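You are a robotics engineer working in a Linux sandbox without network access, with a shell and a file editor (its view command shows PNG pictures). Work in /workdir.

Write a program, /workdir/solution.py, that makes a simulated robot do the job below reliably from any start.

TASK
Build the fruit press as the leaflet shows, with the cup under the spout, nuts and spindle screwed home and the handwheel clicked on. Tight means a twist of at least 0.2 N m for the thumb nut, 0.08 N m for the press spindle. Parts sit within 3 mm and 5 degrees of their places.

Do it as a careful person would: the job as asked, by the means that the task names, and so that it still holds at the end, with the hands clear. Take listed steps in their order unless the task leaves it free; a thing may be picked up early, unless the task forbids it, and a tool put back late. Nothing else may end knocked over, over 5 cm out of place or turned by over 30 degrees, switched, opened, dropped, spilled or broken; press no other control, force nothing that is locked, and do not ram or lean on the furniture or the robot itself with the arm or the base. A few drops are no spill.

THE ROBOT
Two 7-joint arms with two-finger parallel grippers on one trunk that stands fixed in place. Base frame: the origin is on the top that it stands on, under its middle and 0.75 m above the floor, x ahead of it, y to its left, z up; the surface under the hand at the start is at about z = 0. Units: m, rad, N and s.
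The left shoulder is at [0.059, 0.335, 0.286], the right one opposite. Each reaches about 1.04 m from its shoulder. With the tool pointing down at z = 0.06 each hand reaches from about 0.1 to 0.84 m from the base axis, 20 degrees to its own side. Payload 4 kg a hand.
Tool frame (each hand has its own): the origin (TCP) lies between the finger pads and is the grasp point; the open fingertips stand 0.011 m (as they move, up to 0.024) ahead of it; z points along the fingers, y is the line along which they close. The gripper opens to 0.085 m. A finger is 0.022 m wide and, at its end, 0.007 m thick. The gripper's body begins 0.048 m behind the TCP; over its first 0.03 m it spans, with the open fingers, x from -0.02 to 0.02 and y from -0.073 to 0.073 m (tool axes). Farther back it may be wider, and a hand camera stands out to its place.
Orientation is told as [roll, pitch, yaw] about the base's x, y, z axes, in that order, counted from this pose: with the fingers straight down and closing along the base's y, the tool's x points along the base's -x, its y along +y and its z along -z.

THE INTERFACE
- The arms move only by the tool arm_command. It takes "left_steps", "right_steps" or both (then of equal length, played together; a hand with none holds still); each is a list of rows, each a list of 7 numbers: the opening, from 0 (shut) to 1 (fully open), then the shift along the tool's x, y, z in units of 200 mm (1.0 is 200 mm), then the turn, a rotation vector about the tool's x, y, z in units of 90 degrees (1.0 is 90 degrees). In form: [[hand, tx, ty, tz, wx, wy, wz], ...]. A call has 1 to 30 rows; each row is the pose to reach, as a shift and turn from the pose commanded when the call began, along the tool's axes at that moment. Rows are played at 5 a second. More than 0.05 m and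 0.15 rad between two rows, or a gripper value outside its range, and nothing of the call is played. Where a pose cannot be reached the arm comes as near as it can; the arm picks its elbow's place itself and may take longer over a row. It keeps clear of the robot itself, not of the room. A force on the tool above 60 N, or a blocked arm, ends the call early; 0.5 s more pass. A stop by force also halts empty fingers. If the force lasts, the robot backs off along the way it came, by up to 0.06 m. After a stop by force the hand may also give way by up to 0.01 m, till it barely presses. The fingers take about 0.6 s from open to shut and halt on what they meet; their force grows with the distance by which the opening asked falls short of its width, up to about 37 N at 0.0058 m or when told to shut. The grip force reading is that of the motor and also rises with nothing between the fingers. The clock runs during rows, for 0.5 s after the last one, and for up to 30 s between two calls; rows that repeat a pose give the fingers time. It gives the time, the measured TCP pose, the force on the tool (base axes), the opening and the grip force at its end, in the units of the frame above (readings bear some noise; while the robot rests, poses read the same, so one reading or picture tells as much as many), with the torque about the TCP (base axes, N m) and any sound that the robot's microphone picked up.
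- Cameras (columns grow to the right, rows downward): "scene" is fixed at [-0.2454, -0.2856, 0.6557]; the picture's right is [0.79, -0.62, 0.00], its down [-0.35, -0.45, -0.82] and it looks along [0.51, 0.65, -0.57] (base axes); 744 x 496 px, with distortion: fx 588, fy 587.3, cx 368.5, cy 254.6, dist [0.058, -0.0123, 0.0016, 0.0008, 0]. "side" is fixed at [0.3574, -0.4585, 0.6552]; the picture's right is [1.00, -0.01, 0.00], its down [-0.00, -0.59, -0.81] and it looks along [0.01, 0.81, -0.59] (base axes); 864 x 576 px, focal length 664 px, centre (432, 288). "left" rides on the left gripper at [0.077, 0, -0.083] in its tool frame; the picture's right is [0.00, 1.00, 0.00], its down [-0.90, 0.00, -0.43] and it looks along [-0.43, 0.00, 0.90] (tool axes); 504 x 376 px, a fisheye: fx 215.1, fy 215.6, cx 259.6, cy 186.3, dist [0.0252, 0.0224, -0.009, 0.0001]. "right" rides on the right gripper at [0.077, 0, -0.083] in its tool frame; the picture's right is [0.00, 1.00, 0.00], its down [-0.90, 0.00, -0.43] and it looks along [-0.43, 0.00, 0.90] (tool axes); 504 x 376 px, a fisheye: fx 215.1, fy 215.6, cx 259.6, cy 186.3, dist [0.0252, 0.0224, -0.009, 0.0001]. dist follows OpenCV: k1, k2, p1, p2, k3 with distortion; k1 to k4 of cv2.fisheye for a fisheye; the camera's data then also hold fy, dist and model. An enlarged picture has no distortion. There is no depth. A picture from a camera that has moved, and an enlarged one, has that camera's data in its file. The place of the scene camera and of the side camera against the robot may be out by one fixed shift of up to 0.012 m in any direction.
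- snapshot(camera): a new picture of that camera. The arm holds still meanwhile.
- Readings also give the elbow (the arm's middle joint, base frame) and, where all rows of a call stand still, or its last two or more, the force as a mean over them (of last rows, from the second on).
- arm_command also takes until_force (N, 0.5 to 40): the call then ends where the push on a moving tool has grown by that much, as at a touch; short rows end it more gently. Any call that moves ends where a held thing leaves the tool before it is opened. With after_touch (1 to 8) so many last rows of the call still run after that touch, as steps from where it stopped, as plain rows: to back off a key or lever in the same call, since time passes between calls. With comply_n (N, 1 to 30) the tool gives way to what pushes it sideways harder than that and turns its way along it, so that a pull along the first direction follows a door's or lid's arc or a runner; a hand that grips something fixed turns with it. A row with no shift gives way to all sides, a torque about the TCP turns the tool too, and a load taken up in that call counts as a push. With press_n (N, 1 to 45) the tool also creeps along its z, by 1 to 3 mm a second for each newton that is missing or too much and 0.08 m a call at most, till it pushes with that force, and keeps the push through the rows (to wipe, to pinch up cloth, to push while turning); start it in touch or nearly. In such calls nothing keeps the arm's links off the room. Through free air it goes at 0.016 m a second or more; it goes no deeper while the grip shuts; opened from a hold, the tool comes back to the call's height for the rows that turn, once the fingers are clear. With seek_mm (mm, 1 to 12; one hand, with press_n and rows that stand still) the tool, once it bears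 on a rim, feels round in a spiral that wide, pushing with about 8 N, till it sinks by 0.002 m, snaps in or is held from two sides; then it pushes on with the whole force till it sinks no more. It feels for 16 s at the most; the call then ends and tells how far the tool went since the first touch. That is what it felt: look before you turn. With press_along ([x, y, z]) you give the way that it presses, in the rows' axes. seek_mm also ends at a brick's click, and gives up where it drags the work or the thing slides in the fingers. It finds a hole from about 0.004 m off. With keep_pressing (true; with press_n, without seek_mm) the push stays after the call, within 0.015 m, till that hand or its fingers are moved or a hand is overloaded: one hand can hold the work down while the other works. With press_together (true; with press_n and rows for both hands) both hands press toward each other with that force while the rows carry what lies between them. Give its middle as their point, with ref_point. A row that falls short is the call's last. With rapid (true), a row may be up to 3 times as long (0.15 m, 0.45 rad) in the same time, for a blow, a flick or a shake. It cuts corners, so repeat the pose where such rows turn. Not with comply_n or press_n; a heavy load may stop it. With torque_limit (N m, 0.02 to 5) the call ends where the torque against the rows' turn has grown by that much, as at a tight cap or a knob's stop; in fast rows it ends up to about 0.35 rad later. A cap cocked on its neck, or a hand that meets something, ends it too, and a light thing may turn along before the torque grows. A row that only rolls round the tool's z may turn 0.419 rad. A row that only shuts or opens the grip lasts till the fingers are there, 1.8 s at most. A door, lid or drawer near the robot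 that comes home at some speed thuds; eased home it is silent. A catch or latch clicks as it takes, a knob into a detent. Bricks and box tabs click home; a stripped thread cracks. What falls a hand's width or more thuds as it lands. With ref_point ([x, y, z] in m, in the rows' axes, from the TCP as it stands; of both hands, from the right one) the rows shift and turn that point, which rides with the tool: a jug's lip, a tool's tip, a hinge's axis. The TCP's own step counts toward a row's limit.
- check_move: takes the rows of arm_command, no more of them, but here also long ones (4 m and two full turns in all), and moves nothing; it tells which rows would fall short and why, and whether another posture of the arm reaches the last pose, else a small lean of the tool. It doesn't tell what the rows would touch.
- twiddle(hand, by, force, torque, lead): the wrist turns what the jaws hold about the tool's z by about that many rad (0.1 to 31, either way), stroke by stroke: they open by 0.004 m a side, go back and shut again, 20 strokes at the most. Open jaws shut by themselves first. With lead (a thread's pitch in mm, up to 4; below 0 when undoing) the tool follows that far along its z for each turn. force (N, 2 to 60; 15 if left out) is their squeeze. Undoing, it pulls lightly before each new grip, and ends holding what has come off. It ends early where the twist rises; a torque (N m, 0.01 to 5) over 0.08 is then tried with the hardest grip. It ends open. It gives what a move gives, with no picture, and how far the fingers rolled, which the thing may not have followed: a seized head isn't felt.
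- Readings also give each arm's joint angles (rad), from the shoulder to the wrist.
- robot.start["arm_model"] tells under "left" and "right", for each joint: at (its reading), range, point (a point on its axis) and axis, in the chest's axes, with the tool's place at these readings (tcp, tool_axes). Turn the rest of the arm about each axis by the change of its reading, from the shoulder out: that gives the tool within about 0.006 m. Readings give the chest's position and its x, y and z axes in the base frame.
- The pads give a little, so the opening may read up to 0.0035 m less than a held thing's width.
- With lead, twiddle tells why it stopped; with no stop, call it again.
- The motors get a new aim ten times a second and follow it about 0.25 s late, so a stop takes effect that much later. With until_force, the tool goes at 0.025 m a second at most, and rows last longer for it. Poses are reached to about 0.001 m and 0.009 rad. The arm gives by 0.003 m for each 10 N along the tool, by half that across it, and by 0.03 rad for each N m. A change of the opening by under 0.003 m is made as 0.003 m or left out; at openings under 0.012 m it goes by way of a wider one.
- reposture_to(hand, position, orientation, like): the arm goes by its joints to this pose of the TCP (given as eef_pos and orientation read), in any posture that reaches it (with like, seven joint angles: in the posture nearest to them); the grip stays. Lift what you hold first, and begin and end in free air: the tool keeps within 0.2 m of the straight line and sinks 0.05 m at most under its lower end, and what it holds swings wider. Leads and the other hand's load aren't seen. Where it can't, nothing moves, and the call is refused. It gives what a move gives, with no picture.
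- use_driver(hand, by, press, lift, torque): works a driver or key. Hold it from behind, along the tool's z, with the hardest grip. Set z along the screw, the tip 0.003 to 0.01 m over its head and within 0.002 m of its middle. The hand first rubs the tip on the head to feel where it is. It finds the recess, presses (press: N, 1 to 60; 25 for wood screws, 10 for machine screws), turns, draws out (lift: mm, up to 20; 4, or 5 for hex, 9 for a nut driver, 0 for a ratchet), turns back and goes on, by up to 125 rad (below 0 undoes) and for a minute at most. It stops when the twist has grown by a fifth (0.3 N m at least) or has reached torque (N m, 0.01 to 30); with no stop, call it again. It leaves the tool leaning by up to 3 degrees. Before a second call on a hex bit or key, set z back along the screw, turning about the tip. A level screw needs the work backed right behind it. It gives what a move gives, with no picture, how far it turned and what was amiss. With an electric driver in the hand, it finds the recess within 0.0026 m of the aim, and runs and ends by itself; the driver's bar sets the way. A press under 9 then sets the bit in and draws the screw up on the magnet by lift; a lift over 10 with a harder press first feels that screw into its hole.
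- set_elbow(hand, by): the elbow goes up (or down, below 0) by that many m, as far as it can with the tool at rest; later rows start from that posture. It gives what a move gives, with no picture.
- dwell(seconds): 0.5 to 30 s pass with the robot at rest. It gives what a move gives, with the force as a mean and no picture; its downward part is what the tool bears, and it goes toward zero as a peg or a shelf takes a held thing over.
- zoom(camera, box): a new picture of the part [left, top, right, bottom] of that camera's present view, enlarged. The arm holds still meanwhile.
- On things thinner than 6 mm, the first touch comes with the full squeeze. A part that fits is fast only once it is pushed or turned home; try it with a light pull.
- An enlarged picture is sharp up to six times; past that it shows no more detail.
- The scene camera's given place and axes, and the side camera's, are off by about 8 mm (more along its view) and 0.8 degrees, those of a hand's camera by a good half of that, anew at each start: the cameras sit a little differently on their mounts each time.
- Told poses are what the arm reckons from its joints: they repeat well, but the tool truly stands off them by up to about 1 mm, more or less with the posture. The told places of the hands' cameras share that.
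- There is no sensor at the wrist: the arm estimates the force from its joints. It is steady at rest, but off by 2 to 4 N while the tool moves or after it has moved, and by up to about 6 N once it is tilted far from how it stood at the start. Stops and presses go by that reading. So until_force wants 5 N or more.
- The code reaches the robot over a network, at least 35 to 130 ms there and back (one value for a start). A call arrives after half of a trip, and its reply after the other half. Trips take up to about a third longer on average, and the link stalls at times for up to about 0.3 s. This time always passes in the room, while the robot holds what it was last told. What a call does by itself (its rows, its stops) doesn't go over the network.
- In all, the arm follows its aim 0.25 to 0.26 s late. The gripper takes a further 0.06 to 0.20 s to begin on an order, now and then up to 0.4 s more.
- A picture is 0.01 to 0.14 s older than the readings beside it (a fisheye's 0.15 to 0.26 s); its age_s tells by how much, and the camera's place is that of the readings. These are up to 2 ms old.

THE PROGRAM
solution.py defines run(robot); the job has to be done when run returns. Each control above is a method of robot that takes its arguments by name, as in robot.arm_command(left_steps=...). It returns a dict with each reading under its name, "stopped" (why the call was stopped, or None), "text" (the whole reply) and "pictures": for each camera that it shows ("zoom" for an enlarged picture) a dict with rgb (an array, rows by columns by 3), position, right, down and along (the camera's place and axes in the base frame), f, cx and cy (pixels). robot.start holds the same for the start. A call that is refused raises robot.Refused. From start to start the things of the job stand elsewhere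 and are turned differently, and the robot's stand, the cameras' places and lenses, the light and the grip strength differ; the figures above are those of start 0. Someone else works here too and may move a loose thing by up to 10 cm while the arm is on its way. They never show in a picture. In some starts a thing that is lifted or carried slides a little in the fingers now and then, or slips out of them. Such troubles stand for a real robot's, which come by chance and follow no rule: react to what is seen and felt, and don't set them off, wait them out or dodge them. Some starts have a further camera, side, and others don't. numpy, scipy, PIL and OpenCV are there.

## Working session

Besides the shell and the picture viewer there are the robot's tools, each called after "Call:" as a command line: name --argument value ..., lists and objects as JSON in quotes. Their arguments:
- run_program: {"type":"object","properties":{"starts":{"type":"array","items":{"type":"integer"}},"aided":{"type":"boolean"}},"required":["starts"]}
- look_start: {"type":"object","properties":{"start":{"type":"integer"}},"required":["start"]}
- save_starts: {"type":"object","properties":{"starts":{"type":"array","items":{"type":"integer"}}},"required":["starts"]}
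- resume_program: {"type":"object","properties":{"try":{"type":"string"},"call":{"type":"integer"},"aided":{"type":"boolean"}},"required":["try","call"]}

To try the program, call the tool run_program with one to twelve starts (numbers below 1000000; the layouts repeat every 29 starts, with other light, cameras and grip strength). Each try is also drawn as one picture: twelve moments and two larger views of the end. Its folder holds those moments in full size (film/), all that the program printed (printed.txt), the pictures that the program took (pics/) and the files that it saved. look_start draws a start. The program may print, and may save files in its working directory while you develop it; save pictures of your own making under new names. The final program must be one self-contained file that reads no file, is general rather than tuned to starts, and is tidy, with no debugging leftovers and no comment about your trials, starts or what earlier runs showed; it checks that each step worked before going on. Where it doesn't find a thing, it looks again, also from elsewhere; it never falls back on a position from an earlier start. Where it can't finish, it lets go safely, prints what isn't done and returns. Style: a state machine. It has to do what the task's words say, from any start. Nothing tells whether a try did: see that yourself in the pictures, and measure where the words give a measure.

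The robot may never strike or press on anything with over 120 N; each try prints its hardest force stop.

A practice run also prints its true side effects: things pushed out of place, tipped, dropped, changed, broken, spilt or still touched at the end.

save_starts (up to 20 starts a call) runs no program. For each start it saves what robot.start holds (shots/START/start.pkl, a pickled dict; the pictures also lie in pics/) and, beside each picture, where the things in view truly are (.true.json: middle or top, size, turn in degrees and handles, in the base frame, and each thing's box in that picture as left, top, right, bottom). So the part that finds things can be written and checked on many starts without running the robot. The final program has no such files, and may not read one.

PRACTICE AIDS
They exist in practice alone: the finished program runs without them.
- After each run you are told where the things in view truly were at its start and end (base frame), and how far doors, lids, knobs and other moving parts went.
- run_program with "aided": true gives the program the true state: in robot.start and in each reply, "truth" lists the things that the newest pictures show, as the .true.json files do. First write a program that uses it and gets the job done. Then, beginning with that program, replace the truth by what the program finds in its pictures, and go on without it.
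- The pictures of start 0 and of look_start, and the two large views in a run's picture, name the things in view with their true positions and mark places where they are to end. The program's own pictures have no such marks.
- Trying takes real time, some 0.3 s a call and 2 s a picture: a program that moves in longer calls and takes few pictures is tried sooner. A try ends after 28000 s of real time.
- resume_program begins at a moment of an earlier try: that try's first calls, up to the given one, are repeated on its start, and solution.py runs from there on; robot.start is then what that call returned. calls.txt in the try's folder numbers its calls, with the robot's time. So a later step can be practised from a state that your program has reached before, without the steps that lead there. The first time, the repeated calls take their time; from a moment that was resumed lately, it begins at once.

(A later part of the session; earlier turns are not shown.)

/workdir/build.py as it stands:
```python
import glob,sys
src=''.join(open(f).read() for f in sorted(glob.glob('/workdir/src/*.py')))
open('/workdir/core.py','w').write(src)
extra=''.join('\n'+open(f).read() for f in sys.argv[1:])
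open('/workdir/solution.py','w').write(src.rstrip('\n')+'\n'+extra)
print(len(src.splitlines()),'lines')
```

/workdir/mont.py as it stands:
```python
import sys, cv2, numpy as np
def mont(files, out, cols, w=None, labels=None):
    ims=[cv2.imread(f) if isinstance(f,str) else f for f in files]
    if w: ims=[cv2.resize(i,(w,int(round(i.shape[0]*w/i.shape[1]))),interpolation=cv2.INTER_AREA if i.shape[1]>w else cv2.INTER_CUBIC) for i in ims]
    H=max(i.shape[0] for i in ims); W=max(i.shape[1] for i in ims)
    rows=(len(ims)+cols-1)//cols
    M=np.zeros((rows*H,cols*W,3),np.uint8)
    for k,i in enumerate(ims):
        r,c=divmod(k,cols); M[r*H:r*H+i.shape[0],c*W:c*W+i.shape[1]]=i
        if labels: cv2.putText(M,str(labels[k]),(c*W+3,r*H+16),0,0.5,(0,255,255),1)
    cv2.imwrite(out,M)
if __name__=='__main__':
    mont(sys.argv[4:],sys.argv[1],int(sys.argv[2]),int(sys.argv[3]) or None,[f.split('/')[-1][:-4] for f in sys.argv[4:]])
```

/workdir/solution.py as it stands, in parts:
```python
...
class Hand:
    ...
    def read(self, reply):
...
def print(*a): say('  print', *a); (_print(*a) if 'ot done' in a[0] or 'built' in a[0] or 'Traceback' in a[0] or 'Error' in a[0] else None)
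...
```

Call:
run_program --starts '[116,117,118,119,120,121,122,123,124,125,126,132]'

```text
start 116: the program ran to its end; ended at 1849 s after 943 calls; force stops 0; side effects: none; picture: runs/042_start116/film.png
truly, at the start (base frame, m): press stand middle [0.359, 0.338, 0.101], turned -92.0 degrees; juice cup middle [0.421, 0.64, 0.02], turned 78.0 degrees; juice pan middle [0.422, 0.52, 0.012], turned -90.0 degrees; oak stave middle [0.247, 0.113, 0.047], turned -78.0 degrees; oak stave middle [0.263, 0.043, 0.047], turned -78.0 degrees; oak stave middle [0.286, 0.122, 0.047], turned -78.0 degrees; oak stave middle [0.302, 0.051, 0.047], turned -78.0 degrees; oak stave middle [0.325, 0.13, 0.047], turned -78.0 degrees; oak stave middle [0.341, 0.06, 0.047], turned -78.0 degrees; basket hoop middle [0.143, 0.601, 0.008], turned 161.0 degrees; press plunger middle [0.441, 0.156, 0.039], turned -93.0 degrees; press yoke middle [0.134, 0.153, 0.01], turned 108.0 degrees; thumb nut middle [0.448, 0.71, 0.008], turned -26.0 degrees; thumb nut middle [0.205, 0.414, 0.008], turned -140.0 degrees; press spindle middle [0.514, 0.014, 0.014], turned -62.0 degrees; handwheel middle [0.598, 0.013, 0.009], turned -113.0 degrees
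truly, at the end (base frame, m): press stand middle [0.36, 0.338, 0.101], turned -92.0 degrees; juice cup middle [0.294, 0.341, 0.033], turned 66.0 degrees; juice pan middle [0.378, 0.338, 0.072], turned -92.0 degrees; oak stave middle [0.425, 0.316, 0.099], turned 58.0 degrees; oak stave middle [0.357, 0.359, 0.099], turned 58.0 degrees; oak stave middle [0.393, 0.378, 0.099], turned -2.0 degrees; oak stave middle [0.356, 0.319, 0.099], turned -61.0 degrees; oak stave middle [0.389, 0.297, 0.099], turned 178.0 degrees; oak stave middle [0.426, 0.356, 0.099], turned -62.0 degrees; basket hoop middle [0.391, 0.337, 0.129], turned -32.0 degrees; press plunger middle [0.391, 0.336, 0.115], turned -75.0 degrees; press yoke middle [0.39, 0.338, 0.176], turned -92.0 degrees; thumb nut middle [0.393, 0.42, 0.19], turned -65.0 degrees; thumb nut middle [0.386, 0.254, 0.19], turned 179.0 degrees; press spindle middle [0.39, 0.338, 0.187], turned -62.0 degrees; handwheel middle [0.39, 0.338, 0.211], turned -85.0 degrees
The fruit press is built.

start 117: the program ran to its end; ended at 1846 s after 949 calls; force stops 0; side effects: none; picture: runs/042_start117/film.png
truly, at the start (base frame, m): press stand middle [0.341, -0.033, 0.101], turned -89.0 degrees; juice cup middle [0.246, 0.115, 0.02], turned 84.0 degrees; juice pan middle [0.373, 0.179, 0.012], turned -91.0 degrees; oak stave middle [0.214, -0.184, 0.047], turned -102.0 degrees; oak stave middle [0.199, -0.255, 0.047], turned -102.0 degrees; oak stave middle [0.253, -0.192, 0.047], turned -102.0 degrees; oak stave middle [0.238, -0.263, 0.047], turned -102.0 degrees; oak stave middle [0.292, -0.2, 0.047], turned -102.0 degrees; oak stave middle [0.278, -0.271, 0.047], turned -102.0 degrees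; basket hoop middle [0.055, 0.17, 0.008], turned 112.0 degrees; press plunger middle [0.4, -0.217, 0.039], turned -77.0 degrees; press yoke middle [0.148, -0.02, 0.01], turned 121.0 degrees; thumb nut middle [0.34, 0.345, 0.008], turned 94.0 degrees; thumb nut middle [0.129, -0.245, 0.008], turned 22.0 degrees; press spindle middle [0.111, -0.15, 0.014], turned 179.0 degrees; handwheel middle [0.615, -0.304, 0.009], turned 128.0 degrees
truly, at the end (base frame, m): press stand middle [0.341, -0.033, 0.101], turned -89.0 degrees; juice cup middle [0.276, -0.034, 0.033], turned 41.0 degrees; juice pan middle [0.36, -0.033, 0.072], turned -88.0 degrees; oak stave middle [0.407, -0.052, 0.099], turned -118.0 degrees; oak stave middle [0.337, -0.014, 0.099], turned 62.0 degrees; oak stave middle [0.371, 0.007, 0.099], turned -178.0 degrees; oak stave middle [0.339, -0.054, 0.099], turned -58.0 degrees; oak stave middle [0.374, -0.073, 0.099], turned -178.0 degrees; oak stave middle [0.406, -0.012, 0.099], turned -58.0 degrees; basket hoop middle [0.372, -0.033, 0.129], turned 92.0 degrees; press plunger middle [0.373, -0.033, 0.115], turned -56.0 degrees; press yoke middle [0.371, -0.031, 0.176], turned 91.0 degrees; thumb nut middle [0.37, 0.051, 0.19], turned 59.0 degrees; thumb nut middle [0.372, -0.115, 0.19], turned -87.0 degrees; press spindle middle [0.371, -0.031, 0.187], turned 49.0 degrees; handwheel middle [0.371, -0.031, 0.211], turned 137.0 degrees
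The fruit press is built.

start 118: the program ran to its end; ended at 1661 s after 848 calls; force stops 0; side effects: none; picture: runs/042_start118/film.png
truly, at the start (base frame, m): press stand middle [0.378, 0.026, 0.101], turned -86.0 degrees; juice cup middle [0.177, 0.328, 0.02], turned 174.0 degrees; juice pan middle [0.402, 0.354, 0.012], turned -51.0 degrees; oak stave middle [0.249, -0.131, 0.047], turned -96.0 degrees; oak stave middle [0.242, -0.203, 0.047], turned -96.0 degrees; oak stave middle [0.289, -0.135, 0.047], turned -96.0 degrees; oak stave middle [0.282, -0.207, 0.047], turned -96.0 degrees; oak stave middle [0.328, -0.139, 0.047], turned -96.0 degrees; oak stave middle [0.321, -0.211, 0.047], turned -96.0 degrees; basket hoop middle [0.194, 0.216, 0.008], turned -22.0 degrees; press plunger middle [0.449, -0.152, 0.039], turned -106.0 degrees; press yoke middle [0.23, 0.02, 0.01], turned -90.0 degrees; thumb nut middle [0.163, 0.084, 0.008], turned 57.0 degrees; thumb nut middle [0.15, 0.031, 0.008], turned -93.0 degrees; press spindle middle [0.131, -0.175, 0.014], turned 99.0 degrees; handwheel middle [0.61, -0.295, 0.009], turned 97.0 degrees
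truly, at the end (base frame, m): press stand middle [0.378, 0.026, 0.101], turned -86.0 degrees; juice cup middle [0.311, 0.021, 0.033], turned 170.0 degrees; juice pan middle [0.394, 0.027, 0.072], turned -85.0 degrees; oak stave middle [0.443, 0.01, 0.099], turned -115.0 degrees; oak stave middle [0.371, 0.045, 0.099], turned -115.0 degrees; oak stave middle [0.404, 0.068, 0.099], turned 5.0 degrees; oak stave middle [0.374, 0.004, 0.099], turned -55.0 degrees; oak stave middle [0.411, -0.012, 0.099], turned 5.0 degrees; oak stave middle [0.44, 0.05, 0.099], turned -55.0 degrees; basket hoop middle [0.408, 0.027, 0.129], turned -25.0 degrees; press plunger middle [0.408, 0.028, 0.115], turned -81.0 degrees; press yoke middle [0.409, 0.027, 0.176], turned -86.0 degrees; thumb nut middle [0.402, 0.11, 0.19], turned 8.0 degrees; thumb nut middle [0.413, -0.055, 0.19], turned -141.0 degrees; press spindle middle [0.409, 0.027, 0.187], turned -155.0 degrees; handwheel middle [0.409, 0.027, 0.211], turned -155.0 degrees
The fruit press is built.

start 119: the program ran to its end; ended at 2147 s after 1058 calls; force stops 0; side effects: none; picture: runs/042_start119/film.png
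truly, at the start (base frame, m): press stand middle [0.326, -0.008, 0.101], turned -90.0 degrees; juice cup middle [0.248, 0.326, 0.02], turned -77.0 degrees; juice pan middle [0.365, 0.179, 0.012], turned -95.0 degrees; oak stave middle [0.198, -0.253, 0.047], turned -80.0 degrees; oak stave middle [0.21, -0.324, 0.047], turned -80.0 degrees; oak stave middle [0.237, -0.246, 0.047], turned -80.0 degrees; oak stave middle [0.25, -0.317, 0.047], turned -80.0 degrees; oak stave middle [0.276, -0.239, 0.047], turned -80.0 degrees; oak stave middle [0.289, -0.31, 0.047], turned -80.0 degrees; basket hoop middle [0.038, 0.121, 0.008], turned -95.0 degrees; press plunger middle [0.083, -0.183, 0.039], turned 32.0 degrees; press yoke middle [0.185, -0.048, 0.01], turned -89.0 degrees; thumb nut middle [0.112, -0.002, 0.008], turned 72.0 degrees; thumb nut middle [0.1, -0.066, 0.008], turned 36.0 degrees; press spindle middle [0.379, -0.359, 0.014], turned -6.0 degrees; handwheel middle [0.451, -0.254, 0.009], turned -5.0 degrees
truly, at the end (base frame, m): press stand middle [0.326, -0.008, 0.101], turned -90.0 degrees; juice cup middle [0.262, -0.008, 0.033], turned -152.0 degrees; juice pan middle [0.344, -0.008, 0.072], turned -90.0 degrees; oak stave middle [0.391, -0.027, 0.099], turned -120.0 degrees; oak stave middle [0.322, 0.011, 0.099], turned -120.0 degrees; oak stave middle [0.356, 0.031, 0.099], turned -180.0 degrees; oak stave middle [0.322, -0.028, 0.099], turned -60.0 degrees; oak stave middle [0.356, -0.049, 0.099], turned -180.0 degrees; oak stave middle [0.39, 0.012, 0.099], turned 120.0 degrees; basket hoop middle [0.357, -0.008, 0.129], turned -90.0 degrees; press plunger middle [0.357, -0.008, 0.115], turned 9.0 degrees; press yoke middle [0.356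, -0.007, 0.176], turned -90.0 degrees; thumb nut middle [0.357, 0.075, 0.19], turned 171.0 degrees; thumb nut middle [0.356, -0.091, 0.19], turned 130.0 degrees; press spindle middle [0.356, -0.007, 0.187], turned -10.0 degrees; handwheel middle [0.356, -0.007, 0.211], turned 33.0 degrees
The fruit press is built.

start 120: the program ran to its end; ended at 1743 s after 864 calls; force stops 0; side effects: none; picture: runs/042_start120/film.png
truly, at the start (base frame, m): press stand middle [0.391, 0.013, 0.101], turned -83.0 degrees; juice cup middle [0.327, 0.268, 0.02], turned 90.0 degrees; juice pan middle [0.483, 0.351, 0.012], turned -37.0 degrees; oak stave middle [0.286, -0.213, 0.047], turned -93.0 degrees; oak stave middle [0.282, -0.285, 0.047], turned -93.0 degrees; oak stave middle [0.326, -0.215, 0.047], turned -93.0 degrees; oak stave middle [0.322, -0.287, 0.047], turned -93.0 degrees; oak stave middle [0.366, -0.217, 0.047], turned -93.0 degrees; oak stave middle [0.362, -0.289, 0.047], turned -93.0 degrees; basket hoop middle [0.196, 0.203, 0.008], turned -15.0 degrees; press plunger middle [0.112, 0.027, 0.039], turned 61.0 degrees; press yoke middle [0.232, 0.013, 0.01], turned -92.0 degrees; thumb nut middle [0.143, -0.062, 0.008], turned 151.0 degrees; thumb nut middle [0.168, -0.293, 0.008], turned 32.0 degrees; press spindle middle [0.459, -0.194, 0.014], turned -84.0 degrees; handwheel middle [0.558, -0.271, 0.009], turned -46.0 degrees
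truly, at the end (base frame, m): press stand middle [0.391, 0.013, 0.101], turned -83.0 degrees; juice cup middle [0.326, 0.005, 0.033], turned 45.0 degrees; juice pan middle [0.408, 0.016, 0.072], turned -83.0 degrees; oak stave middle [0.457, 0.002, 0.099], turned -113.0 degrees; oak stave middle [0.384, 0.033, 0.099], turned -113.0 degrees; oak stave middle [0.416, 0.057, 0.099], turned 7.0 degrees; oak stave middle [0.389, -0.007, 0.099], turned -53.0 degrees; oak stave middle [0.425, -0.022, 0.099], turned 7.0 degrees; oak stave middle [0.452, 0.041, 0.099], turned -53.0 degrees; basket hoop middle [0.42, 0.017, 0.129], turned 37.0 degrees; press plunger middle [0.421, 0.017, 0.115], turned 97.0 degrees; press yoke middle [0.421, 0.017, 0.176], turned -84.0 degrees; thumb nut middle [0.431, -0.065, 0.19], turned 155.0 degrees; thumb nut middle [0.411, 0.099, 0.19], turned 3.0 degrees; press spindle middle [0.421, 0.017, 0.187], turned -160.0 degrees; handwheel middle [0.421, 0.017, 0.211], turned -40.0 degrees
The fruit press is built.

start 121: the program ran to its end; ended at 1682 s after 863 calls; force stops 0; side effects: none; picture: runs/042_start121/film.png
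truly, at the start (base frame, m): press stand middle [0.407, 0.072, 0.101], turned -87.0 degrees; juice cup middle [0.194, 0.294, 0.02], turned -131.0 degrees; juice pan middle [0.447, 0.364, 0.012], turned 140.0 degrees; oak stave middle [0.262, -0.158, 0.047], turned -95.0 degrees; oak stave middle [0.256, -0.23, 0.047], turned -95.0 degrees; oak stave middle [0.302, -0.162, 0.047], turned -95.0 degrees; oak stave middle [0.296, -0.233, 0.047], turned -95.0 degrees; oak stave middle [0.342, -0.165, 0.047], turned -95.0 degrees; oak stave middle [0.336, -0.237, 0.047], turned -95.0 degrees; basket hoop middle [0.158, 0.15, 0.008], turned -81.0 degrees; press plunger middle [0.447, -0.131, 0.039], turned -91.0 degrees; press yoke middle [0.154, -0.106, 0.01], turned -109.0 degrees; thumb nut middle [0.164, 0.04, 0.008], turned -141.0 degrees; thumb nut middle [0.269, 0.036, 0.008], turned 114.0 degrees; press spindle middle [0.493, -0.244, 0.014], turned -35.0 degrees; handwheel middle [0.56, -0.362, 0.009], turned 116.0 degrees
truly, at the end (base frame, m): press stand middle [0.407, 0.072, 0.101], turned -87.0 degrees; juice cup middle [0.342, 0.069, 0.033], turned 150.0 degrees; juice pan middle [0.424, 0.074, 0.072], turned -87.0 degrees; oak stave middle [0.473, 0.057, 0.099], turned -117.0 degrees; oak stave middle [0.402, 0.093, 0.099], turned -117.0 degrees; oak stave middle [0.435, 0.116, 0.099], turned 4.0 degrees; oak stave middle [0.403, 0.053, 0.099], turned -57.0 degrees; oak stave middle [0.439, 0.036, 0.099], turned 3.0 degrees; oak stave middle [0.47, 0.097, 0.099], turned -56.0 degrees; basket hoop middle [0.438, 0.075, 0.129], turned -87.0 degrees; press plunger middle [0.438, 0.076, 0.115], turned -47.0 degrees; press yoke middle [0.437, 0.075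, 0.176], turned -87.0 degrees; thumb nut middle [0.433, 0.157, 0.19], turned 168.0 degrees; thumb nut middle [0.442, -0.009, 0.19], turned 80.0 degrees; press spindle middle [0.437, 0.075, 0.187], turned 145.0 degrees; handwheel middle [0.437, 0.075, 0.211], turned 166.0 degrees
The fruit press is built.

start 122: the program ran to its end; ended at 1544 s after 808 calls; force stops 0; side effects: none; picture: runs/042_start122/film.png
truly, at the start (base frame, m): press stand middle [0.371, 0.028, 0.101], turned -88.0 degrees; juice cup middle [0.139, 0.194, 0.02], turned -89.0 degrees; juice pan middle [0.433, 0.235, 0.012], turned -91.0 degrees; oak stave middle [0.273, -0.167, 0.047], turned -90.0 degrees; oak stave middle [0.274, -0.239, 0.047], turned -90.0 degrees; oak stave middle [0.313, -0.167, 0.047], turned -90.0 degrees; oak stave middle [0.314, -0.239, 0.047], turned -90.0 degrees; oak stave middle [0.353, -0.167, 0.047], turned -90.0 degrees; oak stave middle [0.354, -0.239, 0.047], turned -90.0 degrees; basket hoop middle [0.259, 0.272, 0.008], turned -88.0 degrees; press plunger middle [0.434, -0.161, 0.039], turned 172.0 degrees; press yoke middle [0.213, 0.009, 0.01], turned -92.0 degrees; thumb nut middle [0.222, 0.162, 0.008], turned 26.0 degrees; thumb nut middle [0.152, -0.102, 0.008], turned 78.0 degrees; press spindle middle [0.124, -0.185, 0.014], turned 162.0 degrees; handwheel middle [0.579, -0.228, 0.009], turned -54.0 degrees
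truly, at the end (base frame, m): press stand middle [0.37, 0.028, 0.101], turned -88.0 degrees; juice cup middle [0.304, 0.026, 0.033], turned -147.0 degrees; juice pan middle [0.388, 0.029, 0.072], turned -87.0 degrees; oak stave middle [0.437, 0.012, 0.099], turned -117.0 degrees; oak stave middle [0.366, 0.048, 0.099], turned -117.0 degrees; oak stave middle [0.399, 0.07, 0.099], turned 3.0 degrees; oak stave middle [0.368, 0.008, 0.099], turned -57.0 degrees; oak stave middle [0.403, -0.009, 0.099], turned 3.0 degrees; oak stave middle [0.434, 0.051, 0.099], turned -57.0 degrees; basket hoop middle [0.401, 0.03, 0.129], turned -87.0 degrees; press plunger middle [0.401, 0.031, 0.115], turned -157.0 degrees; press yoke middle [0.401, 0.029, 0.176], turned -89.0 degrees; thumb nut middle [0.398, 0.112, 0.19], turned -27.0 degrees; thumb nut middle [0.403, -0.054, 0.19], turned 86.0 degrees; press spindle middle [0.401, 0.029, 0.187], turned 49.0 degrees; handwheel middle [0.401, 0.029, 0.211], turned 52.0 degrees
The fruit press is built.

start 123: the program ran to its end; ended at 1633 s after 847 calls; force stops 0; side effects: none; picture: runs/042_start123/film.png
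truly, at the start (base frame, m): press stand middle [0.403, 0.033, 0.101], turned -83.0 degrees; juice cup middle [0.281, 0.362, 0.02], turned 170.0 degrees; juice pan middle [0.428, 0.291, 0.012], turned 150.0 degrees; oak stave middle [0.203, -0.181, 0.047], turned -82.0 degrees; oak stave middle [0.213, -0.252, 0.047], turned -82.0 degrees; oak stave middle [0.243, -0.175, 0.047], turned -82.0 degrees; oak stave middle [0.252, -0.247, 0.047], turned -82.0 degrees; oak stave middle [0.282, -0.17, 0.047], turned -82.0 degrees; oak stave middle [0.292, -0.241, 0.047], turned -82.0 degrees; basket hoop middle [0.152, 0.206, 0.008], turned -4.0 degrees; press plunger middle [0.442, -0.146, 0.039], turned -1.0 degrees; press yoke middle [0.168, 0.033, 0.01], turned 167.0 degrees; thumb nut middle [0.259, 0.105, 0.008], turned -110.0 degrees; thumb nut middle [0.125, -0.056, 0.008], turned 140.0 degrees; press spindle middle [0.374, -0.191, 0.014], turned -92.0 degrees; handwheel middle [0.511, -0.323, 0.009], turned -123.0 degrees
truly, at the end (base frame, m): press stand middle [0.403, 0.033, 0.101], turned -83.0 degrees; juice cup middle [0.336, 0.026, 0.033], turned 109.0 degrees; juice pan middle [0.421, 0.035, 0.072], turned -83.0 degrees; oak stave middle [0.465, 0.061, 0.099], turned -53.0 degrees; oak stave middle [0.396, 0.053, 0.099], turned -113.0 degrees; oak stave middle [0.429, 0.076, 0.099], turned -173.0 degrees; oak stave middle [0.401, 0.013, 0.099], turned -53.0 degrees; oak stave middle [0.437, -0.002, 0.099], turned 7.0 degrees; oak stave middle [0.47, 0.021, 0.099], turned -113.0 degrees; basket hoop middle [0.433, 0.038, 0.129], turned -83.0 degrees; press plunger middle [0.433, 0.038, 0.115], turned 31.0 degrees; press yoke middle [0.433, 0.036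, 0.176], turned -83.0 degrees; thumb nut middle [0.443, -0.046, 0.19], turned -153.0 degrees; thumb nut middle [0.423, 0.119, 0.19], turned 174.0 degrees; press spindle middle [0.433, 0.036, 0.187], turned 91.0 degrees; handwheel middle [0.433, 0.036, 0.211], turned -71.0 degrees
The fruit press is built.

start 124: the program ran to its end; ended at 1554 s after 813 calls; force stops 0; side effects: none; picture: runs/042_start124/film.png
truly, at the start (base frame, m): press stand middle [0.394, 0.22, 0.101], turned -93.0 degrees; juice cup middle [0.107, 0.473, 0.02], turned -171.0 degrees; juice pan middle [0.4, 0.428, 0.012], turned 9.0 degrees; oak stave middle [0.255, 0.004, 0.047], turned -97.0 degrees; oak stave middle [0.247, -0.068, 0.047], turned -97.0 degrees; oak stave middle [0.295, -0.001, 0.047], turned -97.0 degrees; oak stave middle [0.286, -0.072, 0.047], turned -97.0 degrees; oak stave middle [0.335, -0.005, 0.047], turned -97.0 degrees; oak stave middle [0.326, -0.077, 0.047], turned -97.0 degrees; basket hoop middle [0.408, 0.603, 0.008], turned 80.0 degrees; press plunger middle [0.426, 0.025, 0.039], turned -81.0 degrees; press yoke middle [0.111, 0.173, 0.01], turned -97.0 degrees; thumb nut middle [0.227, 0.156, 0.008], turned 4.0 degrees; thumb nut middle [0.247, 0.425, 0.008], turned -171.0 degrees; press spindle middle [0.482, -0.157, 0.014], turned 172.0 degrees; handwheel middle [0.562, -0.083, 0.009], turned -70.0 degrees
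truly, at the end (base frame, m): press stand middle [0.394, 0.22, 0.101], turned -93.0 degrees; juice cup middle [0.327, 0.225, 0.033], turned 111.0 degrees; juice pan middle [0.411, 0.22, 0.072], turned -93.0 degrees; oak stave middle [0.457, 0.198, 0.099], turned -123.0 degrees; oak stave middle [0.39, 0.24, 0.099], turned -123.0 degrees; oak stave middle [0.426, 0.259, 0.099], turned 177.0 degrees; oak stave middle [0.388, 0.202, 0.099], turned -63.0 degrees; oak stave middle [0.422, 0.18, 0.099], turned -3.0 degrees; oak stave middle [0.458, 0.238, 0.099], turned -63.0 degrees; basket hoop middle [0.423, 0.219, 0.129], turned -33.0 degrees; press plunger middle [0.423, 0.218, 0.115], turned -48.0 degrees; press yoke middle [0.424, 0.22, 0.176], turned -93.0 degrees; thumb nut middle [0.42, 0.136, 0.19], turned -35.0 degrees; thumb nut middle [0.428, 0.302, 0.19], turned 135.0 degrees; press spindle middle [0.424, 0.22, 0.187], turned -45.0 degrees; handwheel middle [0.424, 0.22, 0.211], turned -50.0 degrees
The fruit press is built.

start 125: the program ran to its end; ended at 1748 s after 858 calls; force stops 0; side effects: none; picture: runs/042_start125/film.png
truly, at the start (base frame, m): press stand middle [0.353, -0.045, 0.101], turned -80.0 degrees; juice cup middle [0.352, 0.388, 0.02], turned -101.0 degrees; juice pan middle [0.326, 0.186, 0.012], turned -89.0 degrees; oak stave middle [0.154, -0.23, 0.047], turned -78.0 degrees; oak stave middle [0.168, -0.3, 0.047], turned -78.0 degrees; oak stave middle [0.193, -0.221, 0.047], turned -78.0 degrees; oak stave middle [0.207, -0.292, 0.047], turned -78.0 degrees; oak stave middle [0.232, -0.213, 0.047], turned -78.0 degrees; oak stave middle [0.247, -0.284, 0.047], turned -78.0 degrees; basket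 hoop middle [0.083, 0.176, 0.008], turned -127.0 degrees; press plunger middle [0.38, -0.21, 0.039], turned -90.0 degrees; press yoke middle [0.178, -0.019, 0.01], turned -84.0 degrees; thumb nut middle [0.166, 0.285, 0.008], turned -127.0 degrees; thumb nut middle [0.104, 0.061, 0.008], turned -172.0 degrees; press spindle middle [0.414, -0.325, 0.014], turned -107.0 degrees; handwheel middle [0.593, -0.298, 0.009], turned 134.0 degrees
truly, at the end (base frame, m): press stand middle [0.353, -0.045, 0.101], turned -80.0 degrees; juice cup middle [0.289, -0.057, 0.033], turned -39.0 degrees; juice pan middle [0.37, -0.042, 0.072], turned -79.0 degrees; oak stave middle [0.412, -0.013, 0.099], turned -48.0 degrees; oak stave middle [0.345, -0.027, 0.099], turned 71.0 degrees; oak stave middle [0.374, -0.001, 0.099], turned -169.0 degrees; oak stave middle [0.352, -0.066, 0.099], turned -49.0 degrees; oak stave middle [0.39, -0.079, 0.099], turned -169.0 degrees; oak stave middle [0.419, -0.053, 0.099], turned -109.0 degrees; basket hoop middle [0.381, -0.039, 0.129], turned -78.0 degrees; press plunger middle [0.381, -0.04, 0.115], turned -84.0 degrees; press yoke middle [0.383, -0.04, 0.176], turned -80.0 degrees; thumb nut middle [0.368, 0.042, 0.19], turned -127.0 degrees; thumb nut middle [0.397, -0.121, 0.19], turned 2.0 degrees; press spindle middle [0.383, -0.04, 0.187], turned -69.0 degrees; handwheel middle [0.383, -0.04, 0.211], turned -118.0 degrees
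The fruit press is built.

start 126: the program ran to its end; ended at 1529 s after 789 calls; force stops 0; side effects: none; picture: runs/042_start126/film.png
truly, at the start (base frame, m): press stand middle [0.39, 0.005, 0.101], turned -90.0 degrees; juice cup middle [0.25, 0.365, 0.02], turned 80.0 degrees; juice pan middle [0.552, 0.282, 0.012], turned -92.0 degrees; oak stave middle [0.222, -0.203, 0.047], turned -70.0 degrees; oak stave middle [0.247, -0.271, 0.047], turned -70.0 degrees; oak stave middle [0.26, -0.19, 0.047], turned -70.0 degrees; oak stave middle [0.284, -0.258, 0.047], turned -70.0 degrees; oak stave middle [0.297, -0.176, 0.047], turned -70.0 degrees; oak stave middle [0.322, -0.244, 0.047], turned -70.0 degrees; basket hoop middle [0.287, 0.186, 0.008], turned 180.0 degrees; press plunger middle [0.429, -0.166, 0.039], turned -81.0 degrees; press yoke middle [0.157, -0.011, 0.01], turned -98.0 degrees; thumb nut middle [0.42, 0.432, 0.008], turned 114.0 degrees; thumb nut middle [0.426, 0.166, 0.008], turned -10.0 degrees; press spindle middle [0.231, -0.075, 0.014], turned 129.0 degrees; handwheel middle [0.633, -0.327, 0.009], turned 128.0 degrees
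truly, at the end (base frame, m): press stand middle [0.39, 0.005, 0.101], turned -90.0 degrees; juice cup middle [0.325, 0.006, 0.033], turned 12.0 degrees; juice pan middle [0.408, 0.005, 0.072], turned -89.0 degrees; oak stave middle [0.454, 0.025, 0.099], turned -59.0 degrees; oak stave middle [0.386, 0.024, 0.099], turned -119.0 degrees; oak stave middle [0.419, 0.046, 0.099], turned -179.0 degrees; oak stave middle [0.386, -0.015, 0.099], turned -59.0 degrees; oak stave middle [0.42, -0.034, 0.099], turned 1.0 degrees; oak stave middle [0.455, -0.014, 0.099], turned -119.0 degrees; basket hoop middle [0.421, 0.005, 0.129], turned 151.0 degrees; press plunger middle [0.421, 0.005, 0.115], turned -76.0 degrees; press yoke middle [0.42, 0.005, 0.176], turned -90.0 degrees; thumb nut middle [0.421, 0.088, 0.19], turned 108.0 degrees; thumb nut middle [0.42, -0.078, 0.19], turned -47.0 degrees; press spindle middle [0.42, 0.005, 0.187], turned 47.0 degrees; handwheel middle [0.42, 0.005, 0.211], turned -150.0 degrees
The fruit press is built.

start 132: the program ran to its end; ended at 1604 s after 827 calls; force stops 0; side effects: none; picture: runs/042_start132/film.png
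truly, at the start (base frame, m): press stand middle [0.396, 0.024, 0.101], turned -89.0 degrees; juice cup middle [0.111, 0.145, 0.02], turned 97.0 degrees; juice pan middle [0.378, 0.23, 0.012], turned -90.0 degrees; oak stave middle [0.254, -0.142, 0.047], turned -95.0 degrees; oak stave middle [0.248, -0.214, 0.047], turned -95.0 degrees; oak stave middle [0.294, -0.145, 0.047], turned -95.0 degrees; oak stave middle [0.288, -0.217, 0.047], turned -95.0 degrees; oak stave middle [0.334, -0.149, 0.047], turned -95.0 degrees; oak stave middle [0.327, -0.221, 0.047], turned -95.0 degrees; basket hoop middle [0.217, 0.304, 0.008], turned 29.0 degrees; press plunger middle [0.48, -0.401, 0.039], turned 94.0 degrees; press yoke middle [0.235, 0.039, 0.01], turned -79.0 degrees; thumb nut middle [0.467, -0.119, 0.008], turned 14.0 degrees; thumb nut middle [0.174, -0.253, 0.008], turned 151.0 degrees; press spindle middle [0.406, -0.115, 0.014], turned -12.0 degrees; handwheel middle [0.501, -0.284, 0.009], turned 23.0 degrees
truly, at the end (base frame, m): press stand middle [0.396, 0.024, 0.101], turned -89.0 degrees; juice cup middle [0.33, 0.023, 0.033], turned 8.0 degrees; juice pan middle [0.413, 0.024, 0.072], turned -89.0 degrees; oak stave middle [0.46, 0.005, 0.099], turned -119.0 degrees; oak stave middle [0.391, 0.043, 0.099], turned -118.0 degrees; oak stave middle [0.424, 0.065, 0.099], turned 2.0 degrees; oak stave middle [0.392, 0.003, 0.099], turned -59.0 degrees; oak stave middle [0.427, -0.016, 0.099], turned 1.0 degrees; oak stave middle [0.459, 0.045, 0.099], turned -59.0 degrees; basket hoop middle [0.426, 0.024, 0.129], turned 31.0 degrees; press plunger middle [0.427, 0.025, 0.115], turned 163.0 degrees; press yoke middle [0.426, 0.024, 0.176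], turned -89.0 degrees; thumb nut middle [0.427, -0.059, 0.19], turned -35.0 degrees; thumb nut middle [0.425, 0.107, 0.19], turned 162.0 degrees; press spindle middle [0.426, 0.024, 0.187], turned 161.0 degrees; handwheel middle [0.426, 0.024, 0.211], turned 68.0 degrees
The fruit press is built.
```

```bash
cd /workdir; rm -rf runs/042*/pics; for d in runs/042_*; do s=${d#runs/}; echo "== $s $(tail -30 $d/log.txt | grep END | cut -c1-30)"; grep -E "EXC|FAIL|SEEK|REFUSED|RELAY|SEARCH|adopt False" $d/log.txt | grep -v "^\[[0-9]\{1,3\} c[0-9]\{1,2\} " | sed 's/  */ /g; s/ c[0-9]* cpu[0-9]*//; s/ d \[.*//' | cut -c1-95 | head -12; done; cat src_run.py
```

```text
== 042_start116 [1849 c943 cpu171] END 
[180] EXC Slipped the part slipped out of the fingers
[317] v71 held pan FAIL 0.34 (0.34 0.39 of 6)
[864] SEEK
[890] EXC Slipped the part slipped out of the fingers
[991] SEEK
[1474] EXC Slipped the part slipped out of the fingers
== 042_start117 [1846 c949 cpu137] END 
[428] SEEK
[491] SEEK
[569] EXC Slipped the part slipped out of the fingers
[595] plan stave_6 stave left cost 21.5 w 36 lean 30 60 RELAY [ 395. -274.9 3.3 90. 0. -107.1] 
[1198] v180 measure nut FAIL 0.00
[1198] EXC Setback the nut is not where it seemed to be
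[1230] v183 many nut FAIL 0.00 (0.00 0.00 of 4)
[1324] SEEK
== 042_start118 [1661 c848 cpu121] END 
[514] SEEK
[1290] plan spindle spindle left cost 14.3 w 28 lean 6 6 RELAY [ 127.1 -149.6 14. -0. -90. 99. 
== 042_start119 [2147 c1058 cpu242] END 
[461] EXC Slipped the part slipped out of the fingers
[480] plan stave_4 stave left cost 162.5 w 70 lean 11 12 RELAY [444.8 -93.5 1.2 -89.4 -1. 170.9
[552] plan stave_4 stave left cost 25.3 w 36 lean 30 60 RELAY [ 334.9 -216.2 3.9 -90. -0. -44.8
[645] EXC Slipped the part slipped out of the fingers
[665] plan stave_4 stave left cost 25.9 w 36 lean 30 60 RELAY [ 441.5 -182.2 3.5 90. 0. -89.7] 
[964] v142 measure hoop FAIL 0.04
[964] EXC Setback the hoop is not where it seemed to be
[990] v145 many hoop FAIL 0.08 (0.08 0.09 of 4)
[1019] EXC Slipped the part slipped out of the fingers
[1699] plan spindle spindle left cost 23.0 w 54 lean 12 12 RELAY [ 404.6 -360.8 14. 90. 0. -96.
[1740] REFUSED reposture_to it found no way there; nothing moved [1.08, 1.18, 0.01, 0.3, -0.13,
[1795] EXC Slipped the part slipped out of the fingers
== 042_start120 [1743 c864 cpu132] END 
[1060] v166 measure nut FAIL 0.00
[1060] EXC Setback the nut is not where it seemed to be
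[1093] v169 many nut FAIL 0.00 (0.00 0.00 of 4)
[1358] plan spindle spindle left cost 15.9 w 28 lean 6 6 RELAY [ 462. -220.9 14. -96.6 90. 0. ]
== 042_start121 [1682 c863 cpu129] END 
[1294] plan spindle spindle left cost 17.4 w 28 lean 6 6 RELAY [ 514.4 -257.5 14. 180. 90. -35.
== 042_start122 [1544 c808 cpu120] END 
== 042_start123 [1633 c847 cpu122] END 
== 042_start124 [1554 c813 cpu130] END 
[185] v56 held cup FAIL 0.55 (0.55 0.54 of 11)
== 042_start125 [1748 c858 cpu133] END 
[657] v116 measure hoop FAIL 0.08
[657] EXC Setback the hoop is not where it seemed to be
[697] v119 many hoop FAIL 0.05 (0.05 0.06 of 4)
[1370] plan spindle spindle right cost 24.4 w 54 lean 24 21 RELAY [ 406.4 -350.7 14. 90. -60. 1
== 042_start126 [1529 c789 cpu118] END 
== 042_start132 [1604 c827 cpu124] END 

def run(robot):
    Builder(robot).run()
```

```bash
cd /workdir; export OMP_NUM_THREADS=1; grep -B3 -A14 "v71 held pan" runs/042_start116/log.txt | sed 's/  */ /g; s/ c[0-9]* cpu[0-9]*//' | cut -c1-150; echo; grep -B1 -A12 "v67 held pan" runs/041_start95/log.txt | sed 's/  */ /g; s/ c[0-9]* cpu[0-9]*//' | cut -c1-150; python3 dev/rv.py 042_start116 69 71 72 73 74 75
```

```text
[309] v69 held pan OK 0.99 (0.99 0.99 of 11) d [-0.5 0.5 -1.6 -0.1 0.7 0.2] -> [ 436. 519.7 32.9 -0. 0.8 -180. ]
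[317] SEAT pan left 
[317] v70 base stand OK 0.78 (0.78 0.79 of 6) d [-1.4 -0.3 0. -0. 0. 0.3] -> [389. 337.7 0. -0. -0. 178.1]
[317] v71 held pan FAIL 0.34 (0.34 0.39 of 6) d [ 0.1 0. 1.3 -1.1 0.1 -0. ] -> [387.2 337.7 106.8 -0.8 -0.7 177.4]
[324] v72 base stand OK 0.82 d [ 0.3 -0.2 0. -0. -0. -0. ] -> [388.6 337.9 0. -0. -0. 178.1]
[324] v73 held pan OK 0.88 (0.43 0.88 of 11) d [ -0.7 0.7 -12.8 -0.7 2. -0.2] -> [389.4 336.8 61.4 -0.8 1.8 178. ]
[324] v74 held pan OK 0.97 d [-0.5 0.3 0.3 0.3 0.8 0.3] -> [389.8 336.5 61.7 -0.5 2.6 178.3]
[333] CHECK pan left 
[336] v75 measure pan OK 0.97 d [-1.1 -1.1 -0.1 -0.2 0.4 0.4] -> [390.1 338.3 59.9 -0.2 0.2 178.6]
[336] CHOOSE pan left 
[336] print pan: in place
[336] CHOOSE pan left 
[336] plan stave_1 stave left cost 3.7 w 36 lean 0 0 [325.5 128.7 12.1 -0.1 -0.1 102.3] [387.3 298.4 64. 0. 0. -1.9]
[336] APPROACH stave 1 left 
[344] v76 measure stave OK 0.99 d [ 2.1 0.5 -0. -0. 0. -0.2] -> [324.6 130.6 12.1 -0.1 -0.1 102.1]
[344] GRIP stave 1 left 
[352] v77 measure stave OK 0.99 d [-0.1 -0.1 -0.1 0. 0. -0.1] -> [324.6 130.6 12. -0.1 -0.1 102. ]
[364] CARRY stave 1 left 

[248] v66 base stand OK 0.97 d [-1.4 -0.2 -0. 0. -0. 0.1] -> [424.6 219.4 0. 0. -0. 177.2]
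[248] v67 held pan FAIL 0.40 (0.40 0.40 of 6) d [-0.3 -0.4 -1.6 -0.6 -0.4 0.1] -> [423.5 219.7 102.2 -0.6 -0.3 177.3]
[256] v68 base stand OK 0.93 d [-0.6 -0. 0. -0. 0. -0.1] -> [425.2 219.4 0. -0. -0. 177.1]
[256] v69 held pan OK 0.79 (0.43 0.79 of 11) d [ -0. -0.6 -12.6 0.5 1.8 0.8] -> [424.9 219.6 61.4 0.4 1.9 178.1]
[256] v70 held pan OK 0.83 d [-0.2 -0.3 0.5 -0.5 0.8 0. ] -> [425.1 219.8 61.9 -0.1 2.7 178.1]
[262] CHECK pan left 
[265] v71 measure pan OK 0.94 d [-2.1 1.1 -0.2 0.1 0.4 -0.5] -> [425.6 218.5 59.8 0.1 0.1 176.5]
[265] CHOOSE pan left 
[265] print pan: in place
[265] CHOOSE pan left 
[265] plan stave_1 stave right cost 3.5 w 36 lean 0 0 [332.9 -6.4 11.9 0.1 0.1 83.4] [423.2 179.9 64. -0. -0. 177.1]
[265] APPROACH stave 1 left 
[278] v72 measure stave OK 0.99 d [ 0.6 -0.5 -0.1 0. -0. -0.2] -> [333.5 -5.9 11.8 0.1 0.1 83.1]
[278] GRIP stave 1 right 
```

View /workdir/tmp/m.png

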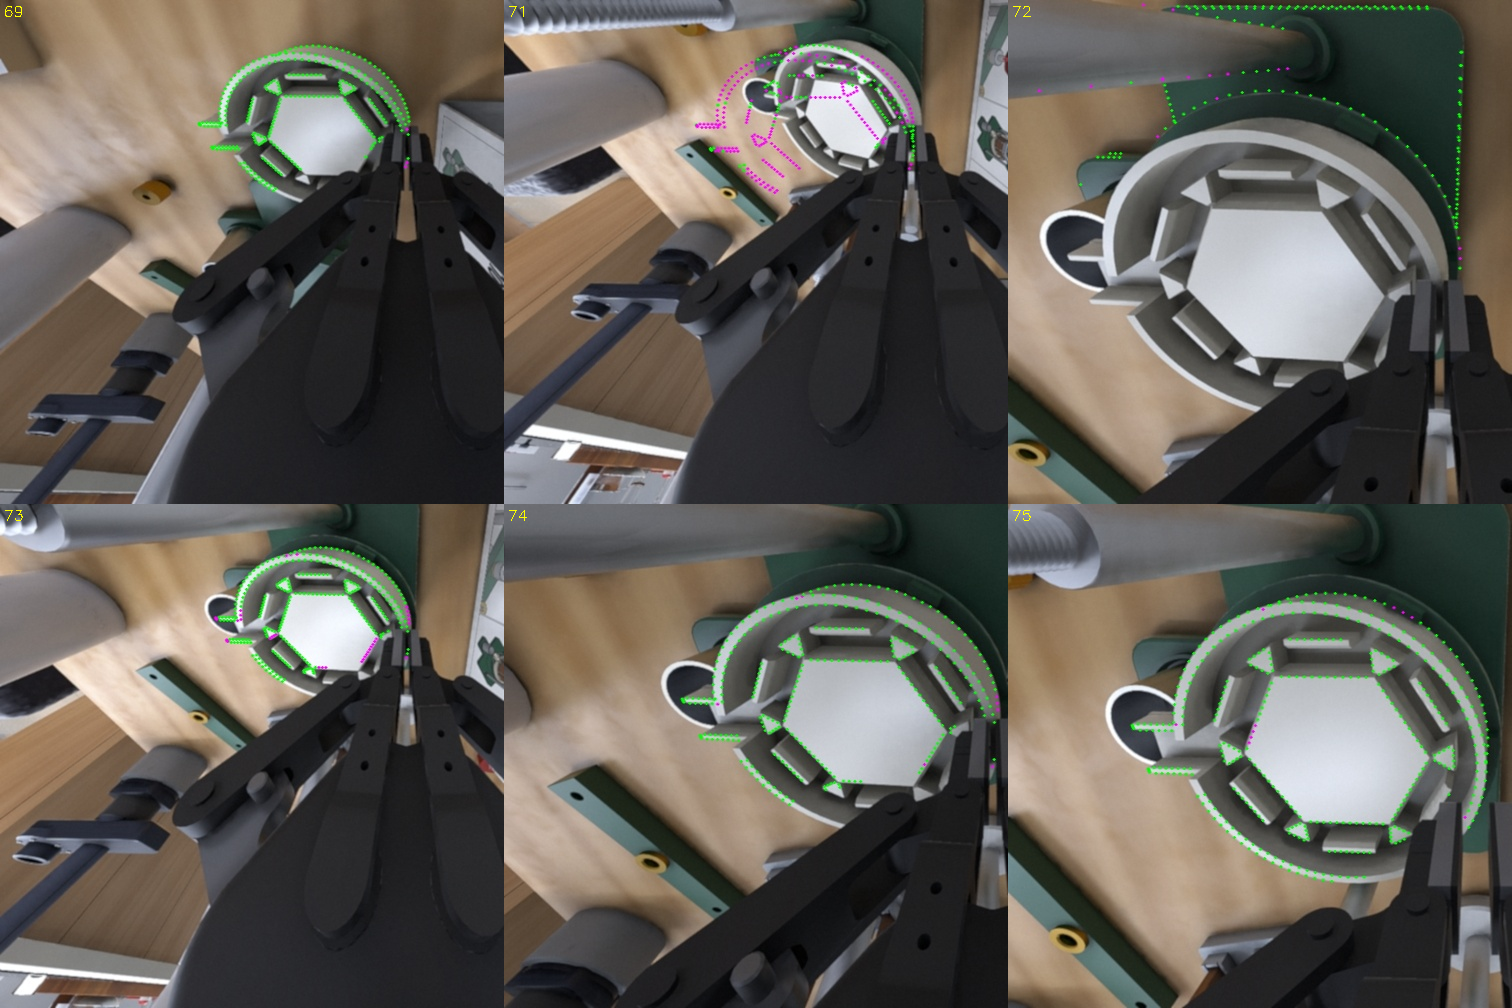

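```bash
cd /workdir; rm -rf tmp/src_042; cp -r src tmp/src_042; python3 build.py src_run.py; python3 -m py_compile solution.py && echo compiled; grep -nE "open\(|pickle|truth|aided|imwrite|TODO|debug|trial|\bstart [0-9]|runs?/|LOG|say\(" solution.py; echo "-- prints:"; grep -n "print(" solution.py; echo "-- comments:"; grep -nE "#" solution.py | cut -c1-140; sed -n 1,48p solution.py; tail -8 solution.py; awk '{ if (length($0)>m) m=length($0) } END {print "longest line", m}' solution.py; python3 - <<'E'
import ast,re
src=open('/workdir/solution.py').read(); t=ast.parse(src)
names=[n.name for n in ast.walk(t) if isinstance(n,(ast.FunctionDef,ast.ClassDef))]+[x.id for n in t.body if isinstance(n,ast.Assign) for g in n.targets for x in ast.walk(g) if isinstance(x,ast.Name)]+[a.asname or a.name for n in t.body if isinstance(n,(ast.Import,ast.ImportFrom)) for a in n.names]
print('used once:',[n for n in set(names) if len(re.findall(r'\b'+n+r'\b',src,re.I))<2])
E
```

```text
2119 lines
compiled
-- prints:
1639:                print(f"{state.name.lower()}: {setback}")
1648:        print("Not done: " + ", ".join(undone) if undone else "The fruit press is built.")
1829:        print(f"{step.name}: {how}")
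1943:        print("looking for the " + ", the ".join(thing.kind.name for thing in self.table.lost))
-- comments:
17:# ------------------------------------------------------------------------------------- geometry
105:# --------------------------------------------------------------------------------------- shapes
368:# --------------------------------------------------------------------------------------- vision
642:# ----------------------------------------------------------------------------------------- arms
814:# ----------------------------------------------------------------------------------- free space
953:# ---------------------------------------------------------------------------------------- parts
1010:SPOUT_UP = turn("y", -60)  # Let go like this, the pan settles upright.
1132:# --------------------------------------------------------------------------------------- search
1439:# ------------------------------------------------------------------------------------- planning
1595:# -------------------------------------------------------------------------------- state machine
1650:    # Moving
1728:    # Seeing
1797:    # Keeping track
1855:    # The states
"""Builds the fruit press.

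The hand cameras survey the table and find every part by its edges. A state machine then takes the
parts in the leaflet's order: look, grip, carry, fit, check. Lengths are in mm and poses are 4 x 4
matrices in the base frame; angles are in degrees, except for joints and rotation vectors (rad).
"""
import functools
from dataclasses import dataclass, field, replace
from enum import Enum, auto
from operator import itemgetter

import cv2
import numpy as np
from scipy import ndimage
from scipy.spatial.transform import Rotation

# ------------------------------------------------------------------------------------- geometry

inv = np.linalg.inv
norm = np.linalg.norm


def frame(position=(0, 0, 0), axes=np.eye(3)):
    pose = np.eye(4)
    pose[:3, :3], pose[:3, 3] = axes, position
    return pose


def shift(x=0.0, y=0.0, z=0.0):
    return frame((x, y, z))


def turn(axis, degrees):
    c, s = np.cos(np.radians(degrees)), np.sin(np.radians(degrees))
    i, j = {"x": (1, 2), "y": (2, 0), "z": (0, 1)}[axis]
    pose = np.eye(4)
    pose[i, i], pose[i, j], pose[j, i], pose[j, j] = c, -s, s, c
    return pose


def flat(x, y, yaw, z=0.0):
    return shift(x, y, z) @ turn("z", yaw)


def twist(vector):
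    """The pose for a shift and a rotation vector."""
    return frame(vector[:3], Rotation.from_rotvec(vector[3:]).as_matrix())

            hand.rise(50)
        for side in (hand.side, *SHOULDERS):
            self.park(side)
        return None


def run(robot):
    Builder(robot).run()
longest line 156
used once: []
```

```bash
cd /workdir; ls; wc -l solution.py; df -h . | tail -1; ls runs | tail -5
```

```text
__pycache__
build.py
core.py
dev
dev0.py
dev1.py
ex1.py
ex2.py
ex3.py
ex4.py
ex5.py
mont.py
pics
runs
shots
solution.py
src
src_run.py
start0
tmp
x0.py
x1.py
x2.py
x3.py
x4.py
x5.py
x6.py
2123 solution.py
/dev/vda        252G  6.8G   75G   9% /
042_start123
042_start124
042_start125
042_start126
042_start132
```

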